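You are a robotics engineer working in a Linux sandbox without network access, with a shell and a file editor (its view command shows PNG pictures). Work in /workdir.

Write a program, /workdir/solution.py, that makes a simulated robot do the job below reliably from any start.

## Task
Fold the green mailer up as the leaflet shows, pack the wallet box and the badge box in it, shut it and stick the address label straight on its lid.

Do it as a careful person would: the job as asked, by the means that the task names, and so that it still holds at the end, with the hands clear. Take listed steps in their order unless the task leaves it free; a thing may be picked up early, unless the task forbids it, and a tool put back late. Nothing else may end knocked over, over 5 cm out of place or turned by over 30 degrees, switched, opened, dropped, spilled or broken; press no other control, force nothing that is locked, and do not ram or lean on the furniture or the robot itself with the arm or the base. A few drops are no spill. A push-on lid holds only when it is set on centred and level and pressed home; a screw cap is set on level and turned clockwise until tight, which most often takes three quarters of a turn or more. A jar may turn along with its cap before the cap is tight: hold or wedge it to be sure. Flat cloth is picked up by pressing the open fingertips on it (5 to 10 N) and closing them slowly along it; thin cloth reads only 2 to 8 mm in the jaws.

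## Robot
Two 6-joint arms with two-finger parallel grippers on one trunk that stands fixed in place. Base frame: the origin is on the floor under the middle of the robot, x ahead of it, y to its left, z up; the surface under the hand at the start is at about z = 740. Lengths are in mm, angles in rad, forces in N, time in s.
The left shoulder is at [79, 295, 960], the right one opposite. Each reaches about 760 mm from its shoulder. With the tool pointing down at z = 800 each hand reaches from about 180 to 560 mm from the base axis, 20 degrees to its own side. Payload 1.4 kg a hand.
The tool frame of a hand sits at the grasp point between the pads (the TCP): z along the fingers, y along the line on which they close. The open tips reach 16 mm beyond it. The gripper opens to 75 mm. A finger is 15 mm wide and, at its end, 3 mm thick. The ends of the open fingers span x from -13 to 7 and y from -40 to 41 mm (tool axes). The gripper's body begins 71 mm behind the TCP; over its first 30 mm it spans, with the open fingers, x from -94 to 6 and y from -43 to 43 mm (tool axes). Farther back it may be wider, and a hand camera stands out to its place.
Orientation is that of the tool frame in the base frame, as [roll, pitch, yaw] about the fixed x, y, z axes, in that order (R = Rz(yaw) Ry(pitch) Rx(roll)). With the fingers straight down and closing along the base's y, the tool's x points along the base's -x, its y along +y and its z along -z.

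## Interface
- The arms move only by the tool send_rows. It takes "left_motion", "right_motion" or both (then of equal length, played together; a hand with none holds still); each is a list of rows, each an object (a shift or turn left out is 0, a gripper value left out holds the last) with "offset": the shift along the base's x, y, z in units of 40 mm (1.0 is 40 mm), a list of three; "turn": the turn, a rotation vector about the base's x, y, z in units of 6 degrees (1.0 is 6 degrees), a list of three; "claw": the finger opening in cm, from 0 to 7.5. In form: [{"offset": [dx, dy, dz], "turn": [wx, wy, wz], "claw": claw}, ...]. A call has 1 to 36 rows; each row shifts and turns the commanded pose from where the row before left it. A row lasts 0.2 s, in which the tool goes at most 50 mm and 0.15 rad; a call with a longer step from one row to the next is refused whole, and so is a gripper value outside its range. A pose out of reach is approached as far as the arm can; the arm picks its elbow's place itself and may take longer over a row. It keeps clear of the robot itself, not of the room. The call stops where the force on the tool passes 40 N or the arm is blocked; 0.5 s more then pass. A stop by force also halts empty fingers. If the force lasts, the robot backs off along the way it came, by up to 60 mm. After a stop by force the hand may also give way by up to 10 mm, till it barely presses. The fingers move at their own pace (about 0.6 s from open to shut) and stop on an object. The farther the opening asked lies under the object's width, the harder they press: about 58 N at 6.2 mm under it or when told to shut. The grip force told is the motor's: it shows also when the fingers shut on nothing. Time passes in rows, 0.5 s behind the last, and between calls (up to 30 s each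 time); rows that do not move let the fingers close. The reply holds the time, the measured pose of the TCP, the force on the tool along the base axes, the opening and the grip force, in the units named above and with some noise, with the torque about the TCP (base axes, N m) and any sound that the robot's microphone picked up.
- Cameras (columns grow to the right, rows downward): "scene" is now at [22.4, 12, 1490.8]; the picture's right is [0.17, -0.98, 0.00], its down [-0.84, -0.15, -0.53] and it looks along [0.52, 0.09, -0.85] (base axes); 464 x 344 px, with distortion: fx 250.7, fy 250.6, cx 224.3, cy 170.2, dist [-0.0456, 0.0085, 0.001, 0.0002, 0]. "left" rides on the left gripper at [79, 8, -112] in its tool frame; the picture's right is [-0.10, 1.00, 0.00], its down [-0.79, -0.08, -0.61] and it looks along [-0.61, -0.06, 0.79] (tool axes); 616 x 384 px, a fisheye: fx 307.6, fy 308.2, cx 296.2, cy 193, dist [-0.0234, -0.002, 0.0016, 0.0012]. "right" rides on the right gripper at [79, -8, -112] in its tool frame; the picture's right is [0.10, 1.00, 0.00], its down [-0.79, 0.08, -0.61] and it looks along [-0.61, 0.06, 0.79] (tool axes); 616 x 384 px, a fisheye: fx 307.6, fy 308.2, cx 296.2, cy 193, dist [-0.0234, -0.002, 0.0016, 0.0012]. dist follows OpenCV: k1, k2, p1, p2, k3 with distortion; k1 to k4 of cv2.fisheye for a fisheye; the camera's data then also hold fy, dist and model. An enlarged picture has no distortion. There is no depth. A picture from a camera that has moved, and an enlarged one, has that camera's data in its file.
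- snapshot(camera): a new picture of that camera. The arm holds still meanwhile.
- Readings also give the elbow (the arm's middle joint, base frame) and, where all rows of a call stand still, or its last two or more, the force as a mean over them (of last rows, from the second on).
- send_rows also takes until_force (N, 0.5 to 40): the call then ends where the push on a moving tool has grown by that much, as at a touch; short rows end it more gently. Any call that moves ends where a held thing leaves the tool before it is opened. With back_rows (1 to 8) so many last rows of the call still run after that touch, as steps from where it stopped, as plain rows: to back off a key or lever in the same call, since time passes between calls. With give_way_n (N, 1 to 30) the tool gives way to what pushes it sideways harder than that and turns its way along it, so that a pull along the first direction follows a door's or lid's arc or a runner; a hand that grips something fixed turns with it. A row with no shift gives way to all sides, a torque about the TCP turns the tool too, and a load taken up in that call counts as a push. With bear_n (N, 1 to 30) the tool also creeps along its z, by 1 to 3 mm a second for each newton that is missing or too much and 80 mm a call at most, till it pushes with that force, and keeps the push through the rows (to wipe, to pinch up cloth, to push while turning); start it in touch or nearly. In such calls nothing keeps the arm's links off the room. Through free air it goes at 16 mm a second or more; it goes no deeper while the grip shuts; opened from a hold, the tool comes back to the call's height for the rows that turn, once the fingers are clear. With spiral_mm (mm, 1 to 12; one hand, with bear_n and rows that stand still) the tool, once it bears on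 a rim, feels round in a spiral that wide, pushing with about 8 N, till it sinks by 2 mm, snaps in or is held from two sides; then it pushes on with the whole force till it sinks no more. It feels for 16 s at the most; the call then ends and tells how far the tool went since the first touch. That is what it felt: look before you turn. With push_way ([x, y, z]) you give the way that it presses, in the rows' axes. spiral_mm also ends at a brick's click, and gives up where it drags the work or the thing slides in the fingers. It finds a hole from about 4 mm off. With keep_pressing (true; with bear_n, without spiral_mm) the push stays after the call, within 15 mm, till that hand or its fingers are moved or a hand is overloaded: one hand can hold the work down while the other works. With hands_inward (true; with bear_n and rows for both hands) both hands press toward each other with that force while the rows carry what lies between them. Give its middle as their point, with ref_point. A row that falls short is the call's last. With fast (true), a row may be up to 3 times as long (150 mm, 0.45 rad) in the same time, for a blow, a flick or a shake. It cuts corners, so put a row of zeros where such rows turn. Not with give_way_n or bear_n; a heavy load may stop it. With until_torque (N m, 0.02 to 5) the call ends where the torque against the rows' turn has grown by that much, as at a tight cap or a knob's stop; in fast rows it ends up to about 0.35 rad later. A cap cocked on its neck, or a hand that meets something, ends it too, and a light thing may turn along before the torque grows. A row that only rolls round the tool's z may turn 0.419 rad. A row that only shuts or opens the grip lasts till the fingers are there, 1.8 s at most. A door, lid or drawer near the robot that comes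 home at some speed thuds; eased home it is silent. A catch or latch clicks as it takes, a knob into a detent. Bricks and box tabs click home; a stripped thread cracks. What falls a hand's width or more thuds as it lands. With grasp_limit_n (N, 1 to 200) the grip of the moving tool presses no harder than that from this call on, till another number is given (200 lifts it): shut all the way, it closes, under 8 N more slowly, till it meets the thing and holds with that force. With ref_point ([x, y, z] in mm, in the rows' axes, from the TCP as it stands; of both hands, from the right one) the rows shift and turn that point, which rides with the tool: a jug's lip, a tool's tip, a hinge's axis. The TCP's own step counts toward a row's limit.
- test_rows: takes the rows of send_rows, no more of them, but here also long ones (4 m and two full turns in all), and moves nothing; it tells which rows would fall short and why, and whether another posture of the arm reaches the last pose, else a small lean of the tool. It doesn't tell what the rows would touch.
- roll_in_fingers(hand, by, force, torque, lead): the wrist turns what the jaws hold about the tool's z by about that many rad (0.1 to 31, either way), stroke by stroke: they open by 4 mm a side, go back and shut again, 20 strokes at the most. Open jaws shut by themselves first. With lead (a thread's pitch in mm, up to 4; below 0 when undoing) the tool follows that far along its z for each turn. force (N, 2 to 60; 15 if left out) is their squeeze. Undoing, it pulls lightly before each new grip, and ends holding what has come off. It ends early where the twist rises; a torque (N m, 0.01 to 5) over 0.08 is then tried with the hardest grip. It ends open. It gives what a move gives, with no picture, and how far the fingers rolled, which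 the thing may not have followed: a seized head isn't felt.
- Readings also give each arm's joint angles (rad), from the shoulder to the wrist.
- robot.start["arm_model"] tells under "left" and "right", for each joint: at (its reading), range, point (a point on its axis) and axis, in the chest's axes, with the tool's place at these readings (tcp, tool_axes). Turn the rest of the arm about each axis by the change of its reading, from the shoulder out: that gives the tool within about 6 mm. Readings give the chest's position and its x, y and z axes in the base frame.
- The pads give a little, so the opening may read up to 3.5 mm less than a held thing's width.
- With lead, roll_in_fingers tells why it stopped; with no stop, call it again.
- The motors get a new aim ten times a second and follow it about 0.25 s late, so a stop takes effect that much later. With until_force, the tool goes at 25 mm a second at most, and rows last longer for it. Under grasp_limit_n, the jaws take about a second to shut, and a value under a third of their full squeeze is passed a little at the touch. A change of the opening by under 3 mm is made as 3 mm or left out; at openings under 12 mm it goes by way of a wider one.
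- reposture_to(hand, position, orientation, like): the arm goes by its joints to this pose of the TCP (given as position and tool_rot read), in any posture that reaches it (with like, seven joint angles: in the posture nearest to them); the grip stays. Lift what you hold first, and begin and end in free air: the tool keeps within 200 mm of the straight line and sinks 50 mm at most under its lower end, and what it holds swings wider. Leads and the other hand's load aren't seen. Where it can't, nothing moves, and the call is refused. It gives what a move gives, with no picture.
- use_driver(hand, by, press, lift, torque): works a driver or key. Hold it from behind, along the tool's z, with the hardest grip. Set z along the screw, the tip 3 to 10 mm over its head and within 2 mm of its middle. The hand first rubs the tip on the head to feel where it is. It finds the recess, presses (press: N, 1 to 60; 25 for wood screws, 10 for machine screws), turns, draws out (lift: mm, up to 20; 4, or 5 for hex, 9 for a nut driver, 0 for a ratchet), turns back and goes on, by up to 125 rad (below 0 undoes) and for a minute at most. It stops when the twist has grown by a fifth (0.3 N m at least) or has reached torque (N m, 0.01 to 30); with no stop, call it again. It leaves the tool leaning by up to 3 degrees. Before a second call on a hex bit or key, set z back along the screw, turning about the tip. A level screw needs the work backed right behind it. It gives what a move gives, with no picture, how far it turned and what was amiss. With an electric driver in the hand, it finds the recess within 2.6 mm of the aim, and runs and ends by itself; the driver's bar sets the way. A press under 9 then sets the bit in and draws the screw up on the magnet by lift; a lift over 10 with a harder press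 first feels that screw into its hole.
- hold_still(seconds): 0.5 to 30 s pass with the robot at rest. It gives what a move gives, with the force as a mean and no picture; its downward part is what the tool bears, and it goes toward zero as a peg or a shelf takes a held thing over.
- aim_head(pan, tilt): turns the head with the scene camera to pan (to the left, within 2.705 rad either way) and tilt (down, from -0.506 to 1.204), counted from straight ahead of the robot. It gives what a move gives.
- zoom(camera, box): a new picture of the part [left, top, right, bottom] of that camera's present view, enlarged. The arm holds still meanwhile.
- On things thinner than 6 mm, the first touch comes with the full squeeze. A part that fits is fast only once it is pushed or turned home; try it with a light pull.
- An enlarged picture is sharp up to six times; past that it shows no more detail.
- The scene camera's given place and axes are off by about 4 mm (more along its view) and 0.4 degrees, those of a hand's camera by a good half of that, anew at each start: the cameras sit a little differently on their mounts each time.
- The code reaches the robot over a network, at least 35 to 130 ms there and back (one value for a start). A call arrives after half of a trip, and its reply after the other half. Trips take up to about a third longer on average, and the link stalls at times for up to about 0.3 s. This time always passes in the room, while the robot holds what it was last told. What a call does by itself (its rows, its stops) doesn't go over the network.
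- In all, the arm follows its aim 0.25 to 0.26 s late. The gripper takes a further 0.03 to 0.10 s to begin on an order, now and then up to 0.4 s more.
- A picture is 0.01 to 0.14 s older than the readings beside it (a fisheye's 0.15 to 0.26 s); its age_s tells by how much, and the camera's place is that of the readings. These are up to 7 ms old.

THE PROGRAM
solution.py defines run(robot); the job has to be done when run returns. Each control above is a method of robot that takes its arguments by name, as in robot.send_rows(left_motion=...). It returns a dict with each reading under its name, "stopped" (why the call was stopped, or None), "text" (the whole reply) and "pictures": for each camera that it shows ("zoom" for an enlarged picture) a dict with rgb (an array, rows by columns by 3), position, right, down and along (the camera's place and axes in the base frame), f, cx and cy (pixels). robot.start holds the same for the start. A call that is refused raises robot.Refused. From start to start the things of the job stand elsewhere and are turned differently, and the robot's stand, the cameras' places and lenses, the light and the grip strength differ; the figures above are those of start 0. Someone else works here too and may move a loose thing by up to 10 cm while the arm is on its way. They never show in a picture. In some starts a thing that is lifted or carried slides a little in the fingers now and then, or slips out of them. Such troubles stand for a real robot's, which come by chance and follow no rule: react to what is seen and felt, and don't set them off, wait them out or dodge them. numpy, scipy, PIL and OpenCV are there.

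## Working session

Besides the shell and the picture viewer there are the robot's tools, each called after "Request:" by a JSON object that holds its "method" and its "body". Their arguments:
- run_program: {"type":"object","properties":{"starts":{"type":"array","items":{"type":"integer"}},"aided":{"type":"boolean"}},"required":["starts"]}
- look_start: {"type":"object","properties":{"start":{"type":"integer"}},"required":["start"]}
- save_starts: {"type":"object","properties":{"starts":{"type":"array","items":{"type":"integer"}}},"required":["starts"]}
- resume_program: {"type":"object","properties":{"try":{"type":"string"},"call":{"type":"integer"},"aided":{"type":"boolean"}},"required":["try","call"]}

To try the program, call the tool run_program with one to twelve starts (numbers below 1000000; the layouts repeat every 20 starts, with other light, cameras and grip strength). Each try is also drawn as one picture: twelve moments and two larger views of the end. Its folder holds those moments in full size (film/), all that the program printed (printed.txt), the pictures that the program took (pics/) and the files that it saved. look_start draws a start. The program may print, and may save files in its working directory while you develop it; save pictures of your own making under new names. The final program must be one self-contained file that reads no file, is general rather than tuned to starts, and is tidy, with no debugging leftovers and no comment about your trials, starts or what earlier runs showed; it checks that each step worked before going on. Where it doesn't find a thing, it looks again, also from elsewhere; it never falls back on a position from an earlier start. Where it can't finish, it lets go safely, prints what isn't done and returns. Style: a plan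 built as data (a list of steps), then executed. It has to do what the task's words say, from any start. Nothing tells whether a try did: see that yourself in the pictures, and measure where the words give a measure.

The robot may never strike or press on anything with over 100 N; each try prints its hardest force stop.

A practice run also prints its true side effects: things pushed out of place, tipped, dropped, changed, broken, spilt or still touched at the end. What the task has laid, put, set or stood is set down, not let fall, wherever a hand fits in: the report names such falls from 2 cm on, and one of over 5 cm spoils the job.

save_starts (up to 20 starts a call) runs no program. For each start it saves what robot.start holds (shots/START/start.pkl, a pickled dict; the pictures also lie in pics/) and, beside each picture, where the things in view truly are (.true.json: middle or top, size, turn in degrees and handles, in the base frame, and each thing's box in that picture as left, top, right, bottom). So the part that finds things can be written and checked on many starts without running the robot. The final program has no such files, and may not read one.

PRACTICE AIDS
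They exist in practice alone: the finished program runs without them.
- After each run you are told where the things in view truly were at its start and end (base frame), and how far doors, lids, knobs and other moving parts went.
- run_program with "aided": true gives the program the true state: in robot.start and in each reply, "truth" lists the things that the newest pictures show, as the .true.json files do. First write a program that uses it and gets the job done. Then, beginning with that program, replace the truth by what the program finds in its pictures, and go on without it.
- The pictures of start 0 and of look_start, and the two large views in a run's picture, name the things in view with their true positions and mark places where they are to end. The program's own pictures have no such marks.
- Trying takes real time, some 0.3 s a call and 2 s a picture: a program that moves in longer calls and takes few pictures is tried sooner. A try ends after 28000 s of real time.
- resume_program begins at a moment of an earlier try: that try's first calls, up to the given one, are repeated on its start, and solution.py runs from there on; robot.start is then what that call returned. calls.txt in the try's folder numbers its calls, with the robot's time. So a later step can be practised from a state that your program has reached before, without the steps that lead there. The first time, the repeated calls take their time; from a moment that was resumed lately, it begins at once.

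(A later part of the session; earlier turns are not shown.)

```bash
cd /workdir; ls; wc -l dev/*.py
```

```text
__pycache__
dev
dev_bak_ctx13
dev_bak_ctx15
dev_bak_ctx16
dev_bak_ctx17
pics
runs
shots
solution.py
start0
tools
   498 dev/a_core.py
   378 dev/a_core_v1.py
   155 dev/b_blank.py
   201 dev/c_model.py
   150 dev/c_sight.py
    88 dev/c_things.py
    42 dev/cal_dev.py
   215 dev/d_hands.py
   237 dev/d_look.py
    50 dev/dbg.py
    24 dev/e1.py
    33 dev/e10.py
    37 dev/e11.py
    14 dev/e12.py
    40 dev/e13.py
    29 dev/e14.py
     7 dev/e15.py
     8 dev/e16.py
    25 dev/e17.py
     9 dev/e18.py
    20 dev/e19.py
    34 dev/e2.py
    13 dev/e20.py
    17 dev/e21.py
     8 dev/e22.py
     3 dev/e23.py
    25 dev/e24.py
    12 dev/e25.py
    11 dev/e26.py
    25 dev/e27.py
    19 dev/e28.py
    11 dev/e29.py
    27 dev/e3.py
     5 dev/e30.py
    10 dev/e31.py
     7 dev/e32.py
     5 dev/e33.py
    15 dev/e34.py
    16 dev/e35.py
    19 dev/e36.py
    22 dev/e37.py
    23 dev/e38.py
    51 dev/e4.py
     1 dev/e40.py
    42 dev/e41.py
    51 dev/e42.py
    38 dev/e43.py
    50 dev/e44.py
    30 dev/e5.py
    36 dev/e6.py
    34 dev/e7.py
    25 dev/e8.py
    24 dev/e9.py
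   378 dev/e_fold.py
   149 dev/e_move.py
   232 dev/f_pack.py
   129 dev/g_label.py
   129 dev/h_plan.py
    29 dev/kin0.py
    55 dev/lib0.py
    66 dev/old_bear.py
    13 dev/old_clamp.py
   120 dev/x_dev.py
    27 dev/x_help.py
  4296 total
```

```bash
cd /workdir; cat dev/g_label.py
```

```text
# ---------------------------------------------------------------- the label

class Pinch:
    """The jaws on the label's free end, in its frame, with the fingers turned from its length by a slant."""

    def __init__(self, slant, face):
        self.slant, self.along = slant, turn(UP, slant) @ (0, 1, 0)
        self.point = np.array([14 * np.sin(np.radians(slant)), -28.5, 0])
        self.grip = hand(self.point, self.along, face * np.cross(self.along, UP))

    def tool(self, pitch, height=0.0, back=0.0, width=0.0):
        """The pose with the fingers pitched down and the lower fingertip at a height over the pinch."""
        tipped = about(self.point, np.cross(UP, self.along), pitch)
        return pose(height * UP - back * self.along + width / 2 * tipped[:3, 2]) @ tipped @ self.grip

    def picking(self, pitch):
        under = 14 * np.tan(np.radians(pitch)) + 6
        width = max((under + 10) / np.cos(np.radians(pitch)), 26)
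        steps = [(-under, 40, width), (-under, 0, width), (-2, 0, width), (0, 0, 0), (15, -4, 0), (35, -9, 0), (70, -19, 0)]
        return np.array([self.tool(pitch, *step) for step in steps]), [step[2] for step in steps]

    def laying(self, pitch):
        hover = 82 * np.sin(np.radians(pitch)) + 10
        return np.array([self.tool(pitch, *step) for step in ((hover + 25, 0), (hover, 0), (11, 0), (6, 0), (9, 0), (9, 24), (35, 28))])


def best_pitch(hands, frame, paths, widths, touched=()):
    """The merit and the ease of the best of some paths of the right hand, which get steeper, and its index."""
    scores = hands.rate("right", frame @ np.array(paths), widths, touched=touched)
    merits = np.minimum(scores, 0.8) - 0.06 * np.arange(len(paths))
    return merits.max(), scores[merits.argmax()], merits.argmax()


def plan_label(hands):
    """The best pinch for both taking the label and laying it, with the ease and the hand's pitch for each."""
    options, picks, lays = [], (20, 30, 40, 50), (20, 28, 36)
    for pinch in [hands.pinch] if hands.pinch else [Pinch(slant, face) for slant in range(-75, 76, 15) for face in (1, -1)]:
        paths, widths = zip(*map(pinch.picking, picks))
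        picking = best_pitch(hands, hands.label, paths, np.max(widths, 0), ("feeder", "label"))
        if picking[1] > -0.3:
            laying = best_pitch(hands, hands.mailer.place @ ON_LID, list(map(pinch.laying, lays)), 0, ("lid", "flap", "front wall"))
            options.append((min(picking[0], laying[0]) + 0.3 * (picking[0] + laying[0]) - abs(pinch.slant) / 400,
                            min(picking[1], laying[1]), pinch, picks[picking[2]], lays[laying[2]]))
    return max(options, key=lambda option: option[0], default=(0, -1, None, 0, 0))[1:]


def take_label(hands, pinch, pitch):
    """Pinch the label's free end and peel it off the feeder. If the arm hides it there, look again without the arm."""
    rig, label, (path, widths) = hands.rig, hands.label, pinch.picking(pitch)
    behind, under, touch, shut, *peel = label @ path
    hands.travel("right", behind, widths[0])
    place = close_look(hands, rig.scene, block("label", label, LABEL), "white")
    if place is None or np.linalg.norm(gap(place, label)) > 8:
        hands.draw_back("right")
        find_label(hands)
        if np.linalg.norm(gap(hands.label, label)) > 5:
            raise Trouble("the label isn't where it was")
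        hands.travel("right", behind, widths[0])
    rig.settle("right", 2, 2)
    rig.move({"right": [under, touch, Mark(shut, 0, rows=8, gradual=True), Mark(shut, rows=3)]}, step=6, grasp_limit_n=25)
    hands.pinch = pinch
    hands.things.pop("label", None)
    rig.move({"right": peel}, step=5)


def aim_label(hands, hover, low):
    """Lower the label till it nearly lies on the lid, and put it straight there. Gives the motion that this took."""
    rig, fix, outline = hands.rig, np.eye(4), block("label", pose(), LABEL).corners()[:4]
    view, sight = watch(hands, carry(hands.mailer.place @ ON_LID, rim(outline[:, :2])[0]), filling(hands.arms["right"], low))
    for tool, height in ((hover, 25), (low, 2), (low, 2), (low, 2), (low, 2)):
        rig.move({"right": [fix @ tool]}, step=6)
        rig.settle("right")
        close = rig.zoom(view, block("mailer", hands.mailer.place, (170, 110, WALL + 20)).corners())
        misfit, mailer = Fit(close, hands.mailer, (), PANELS).best([(0, 0, 0)])
        if misfit > 0.12 or np.linalg.norm(gap(mailer.place, hands.mailer.place)) > 20:
            raise Trouble("the mailer isn't where it was")
        meant = raised(mailer.place @ ON_LID, height)
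        seen, share = match(close, Tints(without_arms(hands, close)).votes("white"), outline, meant)
        if share < 0.2 * sight:
            hands.pinch = None
            raise Trouble("the label isn't between the fingers")
        hands.mailer, off = mailer, gap(seen, meant)
        if tool is low and np.linalg.norm(off[:3]) < 4 and abs(off[5]) < 0.02:
            break
        fix = nudged(seen, off * (1, 1, 0, 0, 0, tool is low)) @ inv(seen) @ fix
    return fix


def lay_label(hands):
    """Lay the label on the lid, and let it go once the other hand holds it down."""
    rig, place = hands.rig, hands.mailer.place
    score, pinch, pick, lay = plan_label(hands)
    hands.need(score, "take the label to the lid")
    above, hover, low, *leaving = place @ ON_LID @ pinch.laying(lay)
    hold, room = hands.find_hold("left", [(12, 17)], [], filling(hands.arms["right"], np.array(leaving)) + (0, 0, 0, 6), 30)
    hands.need(room, "hold the label down")
    if hands.pinch is None:
        take_label(hands, pinch, pick)
    hands.travel("right", above)
    down, opened, away, off = aim_label(hands, hover, low) @ leaving
    holding_down = hands.mailer.place @ inv(place) @ hold.tool
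    hands.travel("left", raised(holding_down, 35), hold.claw)
    rig.move({"right": [down], "left": [raised(holding_down, 18)]}, step=4)
    hands.pinch = None
    try:
        hands.bear("left", holding_down, 8)
    finally:
        rig.move({"right": [Mark(down, 8, rows=3), opened, away, off]}, step=4, slips=1)
    hands.let_go("left")


def smooth_label(hands):
    """Dab the label down all over, from its middle outward, while the other hand keeps the mailer still."""
    spots = sorted(((x, y) for x in range(-24, 25, 12) for y in np.linspace(-37, 37, 7)), key=np.linalg.norm)
    places = carry(hands.label, np.c_[spots, np.zeros(len(spots))])
    hold, room = hands.find_hold("left", [(-55, 0)], [], np.c_[places + 10 * UP, np.full(len(spots), 8)], 50)
    rots = ROTATIONS[ROTATIONS[:, 2, 2] < -0.75]
    scores = hands.rate("right", np.stack([hand_on(rots, place) for place in places[-4:]], 1), 0,
                        other=filling(hands.arms["left"], hold.tool, 50))
    best = (np.minimum(scores, 0.8) - rots[:, 2, 2]).argmax()
    hands.need(min(room, scores[best]), "smooth the label")
    tools = [hand_on(rots[best], place) for place in places]
    hands.press("left", hold, 10)
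    hands.travel("right", raised(tools[0], 20))
    hands.rig.move({"right": [mark for tool in tools for mark in (
        raised(tool, 8), Mark(tool, force=-1.5 * UP, rows=4), Mark(tool, force=-7 * UP, rows=2), Mark(tool, force=-7 * UP),
        Mark(raised(tool, 8), rows=2))]}, step=20)
```

```bash
cd /workdir; cat dev/d_look.py; cat dev/h_plan.py
```

```text
# ---------------------------------------------------------------- looking

def without_arms(hands, view):
    """A view with the arms marked as hiding what lies behind them, and with the trunk before the table left out."""
    if hands.near is not None:
        for x, y in product((0, 60, 120), range(-600, 600, 60)):
            tile = block("tile", flat(hands.near - 32 - x, y, 0), (60, 60, 0)).corners()
            if carry(inv(view.pose), tile)[:, 2].min() > 10:
                hide(view, tile)
    for arm in hands.arms.values():
        points = balls(arm, arm.tool(), arm.width)
        hide(view, np.vstack([points, points[-7:-2] + 45 * UP]), np.r_[RADII, RADII[-7:-2]] * 1.15 + 4)
    return view


def lookout(hands, side, target, heading, steep, distance, width=0.0):
    """A pose in which a hand's camera looks at a target along about a heading and downward by so many degrees."""
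    arm, tools = hands.arms[side], []
    toward = unit((arm.shoulder - target) * (1, 1, 0))
    for shift, extra in sorted(product(range(0, 161, 40), (0, 10, 25, -12, -24)), key=lambda by: by[0] + 5 * abs(by[1])):
        rot = turn(UP, heading) @ turn((0, 1, 0), steep + extra + 24 - 90) @ pointing()
        sight = turn(UP, heading) @ turn((0, 1, 0), steep + extra) @ (distance, 0, 0)
        tool = holding(rot, arm.mount[:3, 3], target + shift * toward - sight)
        tools.append(raised(tool, max(0, TABLE + 60 - carry(tool, TIP)[2])))
    scores = ease(arm, np.array(tools), width, [], other=hands.filled(OTHER[side]))
    for solid in hands.solids():
        scores = np.minimum(scores, (solid.distance(balls(arm, np.array(tools), width)) - RADII).min(1) / 40)
    return tools[(scores > 0.7).argmax()] if scores.max() > 0.7 else None


def bearing(arm, point):
    return np.degrees(np.arctan2(*(point - arm.shoulder)[1::-1]))


def in_sight(eye, points, other):
    """The share of some points that can be seen from a place past an arm's filling."""
    rays = np.linspace(eye, points, 40)
    return (cdist(rays.reshape(-1, 3), other[:, :3]) > other[:, 3]).reshape(40, len(points), -1).all((0, 2)).mean()


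def watch(hands, points, other):
    """A view from the head or the left hand that shows some points from above past the right arm, and the share shown."""
    arm, middle, scene = hands.arms["left"], points.mean(0), hands.rig.scene
    tools = [lookout(hands, "left", middle, bearing(arm, middle) + swing, steep, 250)
             for steep in (85, 65) for swing in (0, -40, 40)]
    eyes = [(scene.pose[:3, 3], None)] + [(carry(tool, arm.mount[:3, 3]), tool) for tool in tools if tool is not None]
    eye, tool = max(eyes, key=lambda eye: in_sight(eye[0], points, other) + 0.5 * unit(eye[0] - middle)[2])
    if tool is not None:
        hands.travel("left", tool)
    return scene if tool is None else hands.rig.look("left"), in_sight(eye, points, other)


def views(hands):
    """Pictures of the table: from the head, turned this way and that, and then from each hand."""
    for pan in (0, 0.3, -0.3):
        hands.rig.aim_head(pan)
        yield without_arms(hands, hands.rig.look("scene"))
    for side, arm in hands.arms.items():
        target = np.array([430, 230 * arm.sign, TABLE])
        tool = lookout(hands, side, target, bearing(arm, target), 70, 380)
        if tool is not None:
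            hands.travel(side, tool)
            yield without_arms(hands, hands.rig.look(side))
            hands.draw_back(side)


def search(hands, name, finder):
    """What a finder makes of the first picture in which it finds something."""
    for view in views(hands):
        found = finder(view)
        if found is not None:
            hands.draw_back()
            hands.rig.aim_head(0)
            return found
    raise Trouble(f"the {name} isn't to be seen")


def on_table(hands, right=-650):
    """Marks the cells of the table, up to some y on the right, that are within reach."""
    return (np.abs(XS - hands.near - 260) < 280) * ((YS < hands.left + 20) & (YS > right))[:, None]


def close_look(hands, view, solid, tint, margin=12):
    """The pose of a thing of some tint from an enlarged picture, or None if it isn't about where the solid is."""
    close = without_arms(hands, hands.rig.zoom(view, solid.corners(), margin))
    corners = carry(inv(solid.frame), solid.corners())
    place, share = match(close, Tints(close).votes(tint), corners, solid.frame)
    return place if share > 0.4 else None


def find_label(hands):
    def finder(view):
        place, score = spot_label(view, on_table(hands))
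        return close_look(hands, view, block("label", place, LABEL), "white") if score > 0.3 else None

    hands.label = search(hands, "label", finder)
    hands.things["feeder"] = block("feeder", hands.label @ pose((0, 40, -FEEDER[2])), np.add(FEEDER, (14, 14, 0)))
    hands.things["label"] = block("label", hands.label, np.add(LABEL, (10, 10, 4)), low=-6)


def find_box(hands, name):
    def finder(view):
        if "feeder" in hands.things:
            hide(view, block("feeder", hands.things["feeder"].frame, np.add(FEEDER, 16)).corners())
        place, score = spot_box(view, name, on_table(hands, -450))
        return close_look(hands, view, block(name, place, GOODS[name]), COLOURS[name]) if score > 0.3 else None

    hands.things[name] = block(name, search(hands, name, finder), GOODS[name])


def find_boxes(hands):
    for name in GOODS:
        find_box(hands, name)


def come_over(hands, name, tool, claw):
    """Bring the left hand over a box and see that this still lies where it did."""
    hands.travel("left", tool, claw)
    view, box = without_arms(hands, hands.rig.look("left")), hands.things[name]
    place, share = match(view, Tints(view).votes(COLOURS[name]), carry(inv(box.frame), box.corners()), box.frame)
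    if share < 0.15 or np.linalg.norm(carry(place @ inv(box.frame), box.corners()) - box.corners(), axis=1).max() > 14:
        raise Trouble(f"the {name} isn't where it was")
    return place @ inv(box.frame)


def find_blank(hands):
    """Find the flat blank, the edges of the table and the leaflet."""
    def finder(view):
        place = spot_blank(view)
        if place is not None:
            hands.near, hands.left = table_edges(view)
            leaflet = spot_leaflet(view, place)[0]
            hands.things["leaflet"] = block("leaflet", leaflet, (430, 120, 290))
        return place

    hands.near = None
    hands.mailer = Mailer(search(hands, "green mailer", finder))


def fixed_creases(hands, shape):
    """The creases that needn't be looked at: the latched ones, and those that a lowered lid hides."""
    return hands.latched | ({"flap", "left wing", "right wing"} if shape.angles["lid"] > 35 else set())


def look(hands, before=None, unsure=()):
    """See where the mailer lies and how it is folded: as expected, as before, or otherwise at the creases named."""
    expected = hands.mailer
    shapes = [expected]
    if before is not None and before.angles != expected.angles:
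        shapes.append(before.folded({name: expected.angles[name] for name in hands.latched}))
    corners = np.vstack([solid.corners() for shape in shapes + [expected.folded({name: angle}) for name in unsure for angle in (0, 45, 90)]
                         for solid in shape.solids()])

    def finder(view, margin=35, shifts=tuple(product((-60, 0, 60), (-60, 0, 60), (-0.3, 0, 0.3)))):
        close = hands.rig.zoom(view, corners, margin)
        if expected.angles["lid"] < 35:
            hide(close, hands.things["leaflet"].corners())
        misfit, mailer = min((Fit(close, shape, unsure, fixed_creases(hands, shape)).best(shifts) for shape in shapes),
                             key=lambda fit: fit[0])
        return mailer if misfit < (0.06 if mailer.angles["lid"] > 35 and len(shifts) > 1 else 0.03) else None

    hands.mailer = finder(hands.rig.scene, 8, [(0, 0, 0)]) or search(hands, "green mailer", finder)


def look_at_lid(hands):
    """From above a lid that is ajar looks shut, so look at it from the side."""
    m, fits = hands.mailer, []
    shapes = [m.folded({"lid": lid, "flap": flap}) for lid, flap in ((48, min(m.angles["flap"], 75)), (80, 95))]
    corners = np.vstack([solid.corners() for lid in (30, 90) for solid in m.folded({"lid": lid}).solids()])
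    for swing, side in product((10, 30, 50), SIDES):
        heading = yaw_of(m.place) + 90 + (90 - swing) * WAY[side]
        tool = lookout(hands, side, m.at("base", 0, 0, WALL + 25), heading, 18, 250)
        if tool is not None:
            hands.travel(side, tool)
            close = hands.rig.zoom(hands.rig.look(side), corners)
            fits += [Fit(close, shape, ("lid",), set(PANELS) - {"lid"}).best([(0, 0, 0)]) for shape in shapes]
            hands.draw_back(side)
            misfit, seen = min(fits, key=lambda fit: fit[0])
            if misfit < 0.02 + 0.005 * len(fits):
                lid = min(seen.angles["lid"], 90)
                hands.mailer = m.folded({"lid": lid, "flap": shapes[int(lid > 61)].angles["flap"]})
                return
    raise Trouble("the lid can't be made out")


def look_for_box(hands, name):
    """See whether a box lies in the mailer, or else where it does lie."""
    m, size = hands.mailer, GOODS[name]
    if m.angles["left outer wall"] > 80:
        mouth = block("mouth", m.place, (146, 98, WALL), WALL).corners()
        close = hands.rig.zoom(hands.rig.scene, mouth, 25)
        hide(close, mouth)
        if (getattr(Tints(close), COLOURS[name]) * close.hidden).sum() / close.hidden.sum() > 0.3 * size[0] * size[1] / (146 * 98):
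            hands.floor += size[2]
            del hands.things[name]
            return
    find_box(hands, name)


def look_for_label(hands):
    """See whether the label lies on the lid, or else where it does lie."""
    if hands.pinch is None:
        place = close_look(hands, hands.rig.scene, block("label", hands.mailer.place @ ON_LID, LABEL), "white", 25)
        if place is None:
            find_label(hands)
        else:
            hands.label = place


# Each sighting: how far the camera is swung round the blank, how steeply it looks down, and from how far.
TOUR = ((0, 62, 270), (-70, 55, 230), (-35, 85, 240), (35, 45, 230), (80, 70, 230), (30, 88, 210), (0, 45, 200))


def calibrate(hands):
    """Look at the flat blank from many sides, to learn where the hands and the cameras truly are."""
    rig = hands.rig
    scene = rig.look("scene")
    close = rig.zoom(scene, carry(hands.mailer.place, rim(OUTLINE)[0]))
    from_head = sight_blank(close, hands.mailer.place, 2)
    if from_head is None:
        raise Trouble("the outline of the blank can't be made out")
    calibration = Calibration(rig, level(close.pose @ inv(from_head[0])))
    for side, arm in rig.arms.items():
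        middle, count = carry(calibration.blank, (0, 40, 0)), 0
        for swing, steep, distance in TOUR:
            tool = lookout(hands, side, middle, bearing(arm, middle) + swing * arm.sign, steep, distance)
            if tool is not None:
                hands.travel(side, tool)
                count += calibration.add(side, rig.look(side))
        hands.draw_back(side)
        if count < 3:
            raise Trouble(f"the {side} hand's camera doesn't see enough of the blank")
    hands.mailer = Mailer(calibration.blank)
    rig.head_error = inv(scene.told) @ calibration.blank @ from_head[0] @ inv(close.pose) @ scene.pose
    rig.look("scene")


# ---------------------------------------------------------------- the plan

class Step(NamedTuple):
    """Something to do: the act with its arguments, and how to see and to tell that it is done.

    done gets the hands and the number of tries made; without it, a step is done once its act has gone through."""
    what: str
    act: tuple
    done: object = None
    creases: tuple = ()
    place: tuple = None
    see: tuple = ()
    tries: int = 4


def folded(least, relent=0):
    """The check that one of some creases is folded as far as given; each try lowers the demand by some degrees."""
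    return lambda hands, tries: any(hands.mailer.angles[name] >= angle - relent * tries for name, angle in least.items())


def parked(name):
    return lambda hands, tries: parking(hands, name, hands.things[name].frame[:3, 3]) < 25 * (1 + tries)


def packed(name):
    return lambda hands, tries: name not in hands.things


def latched(wall):
    return lambda hands, tries: wall in hands.latched


def pressed_home(hands, tries):
    return tries > 0 and hands.mailer.angles["lid"] >= 86


def label_on_lid(hands, tries):
    return np.linalg.norm(gap(hands.label, hands.mailer.place @ ON_LID)[:3]) < 40


def make_plan():
    """The steps in groups. Within a group, a step that has come undone is done again."""
    middle, ears = (410, 10, -90), [f"{side} {end} ear" for side in SIDES for end in ("front", "back")]
    plan = [
        [Step("find the things and where the hands truly are", (survey,))],
        [Step(f"slide the {name} aside", (park, name), parked(name), see=(find_boxes,)) for name in GOODS],
        [Step("crease the front wall", (lift_edge, "front wall", (-30, 30, -45, 45), 45),
              folded({"front wall": 18}, 1), ("front wall",), (365, 20, -80)),
         Step("crease the left wing", (lift_edge, "left wing", (14,), 40),
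              folded({"left wing": 15, "back wall": 30}, 1), ("left wing",), (365, 20, -80)),
         Step("stand the back wall up", (swing_wall, "back wall"),
              folded({"back wall": 76}, 3), ("back wall", "lid", "left wing", "right wing"), (380, 20, -80))],
        [Step("stand the front wall up", (swing_wall, "front wall"),
              folded({"front wall": 82}, 3), ("front wall", "left front ear", "right front ear"), (420, 15, -100))],
        [Step(f"fold the {ear} in", (fold_ear, *ear.split()[:2]), folded({ear: 72}, 3), (ear,), (395, 10, -90)) for ear in ears]]
    for side in SIDES:
        outer, top, inner = walls = tuple(side_walls(side))
        plan.append([
            Step(f"crease the {inner}", (lift_edge, inner, (25, -25), 33, 0.5), folded({inner: 12, top: 9, outer: 15}, 1), (inner,), middle),
            *(Step(f"tip the {end} wall upright", (tip_wall, end), folded({f"{end} wall": least}, 4), (f"{end} wall",), middle)
              for end, least in (("back", 75), ("front", 80)) if side == "left"),
            Step(f"close the {side} side", (close_side, side), latched(outer), walls + tuple(ears), middle)])
    plan += [[Step(f"pack the {name}", (pack, name), packed(name), place=(385, 10, -90), see=(partial(look_for_box, name=name),))] for name in GOODS]
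    bend = Step("bend the lid down", (bend_lid,), folded({"lid": 38}, 2), ("lid",), middle, (look_at_lid,))
    tuck = Step("tuck the flap in", (tuck_lid,), folded({"lid": 62}), ("lid",), middle, (look_at_lid,))
    press = Step("press the lid home", (press_lid,), pressed_home, ("lid",), middle, (look_at_lid,))
    lay = Step("lay the label on the lid", (lay_label,), label_on_lid, ("lid",), middle, (look_for_label,))
    smooth = Step("smooth the label down", (smooth_label,), None, ("lid",), middle, (look_for_label, look_at_lid))
    tabs = [Step(f"fold the {tab}", (fold_tab, side, tab), folded({tab: least, "lid": 38}, 2), (tab, "lid"), middle)
            for side, tab, least in (("right", "flap", 62), ("left", "left wing", 89), ("right", "right wing", 89))]
    return plan + [[*tabs, bend, tuck, press], [lay, smooth, bend, tuck, press._replace(done=folded({"lid": 86}))]]


def survey(hands):
    hands.rig.move({side: [Mark(hands.home(side), 0)] * 2 for side in SIDES})
    find_blank(hands)
    calibrate(hands)
    find_label(hands)
    find_boxes(hands)


def attempt(hands, step):
    """Try a step once and look at what came of it. Tells whether its act went through."""
    before, through = hands.mailer, True
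    try:
        for _ in range(4):
            if step.place is None or hands.pinch or not make_room(hands, step.place, *step.act):
                break
            hands.clear()
            look(hands)
        before = hands.mailer
        step.act[0](hands, *step.act[1:])
    except Trouble as trouble:
        print(f"Trying to {step.what}: {trouble}.")
        through = False
    hands.clear(upset=not through)
    if before is not None:
        look(hands, before, step.creases)
    for see in step.see:
        see(hands)
    return through


def execute(hands, plan):
    """Work the groups off, taking each from the plan when all its steps are done."""
    while plan:
        tries, through = dict.fromkeys((step.what for step in plan[0]), 0), set()
        while step := next((step for step in plan[0] if not (
                step.done(hands, tries[step.what]) if step.done else step.what in through)), None):
            if tries[step.what] == step.tries:
                raise Trouble(f"{step.tries} tries to {step.what} have failed")
            for arm in hands.arms.values():
                arm.shunned = arm.shunned if tries[step.what] else []
            tries[step.what] += 1
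            if attempt(hands, step):
                through.add(step.what)
        del plan[0]


def run(robot):
    hands, plan = Hands(Rig(robot)), make_plan()
    try:
        execute(hands, plan)
        print("The mailer is packed, shut and labelled.")
    except (Trouble, robot.Refused) as trouble:
        hands.clear(upset=True)
        print(f"Stopped, as {trouble}. Not done: {'; '.join(step.what for group in plan for step in group)}.")
```

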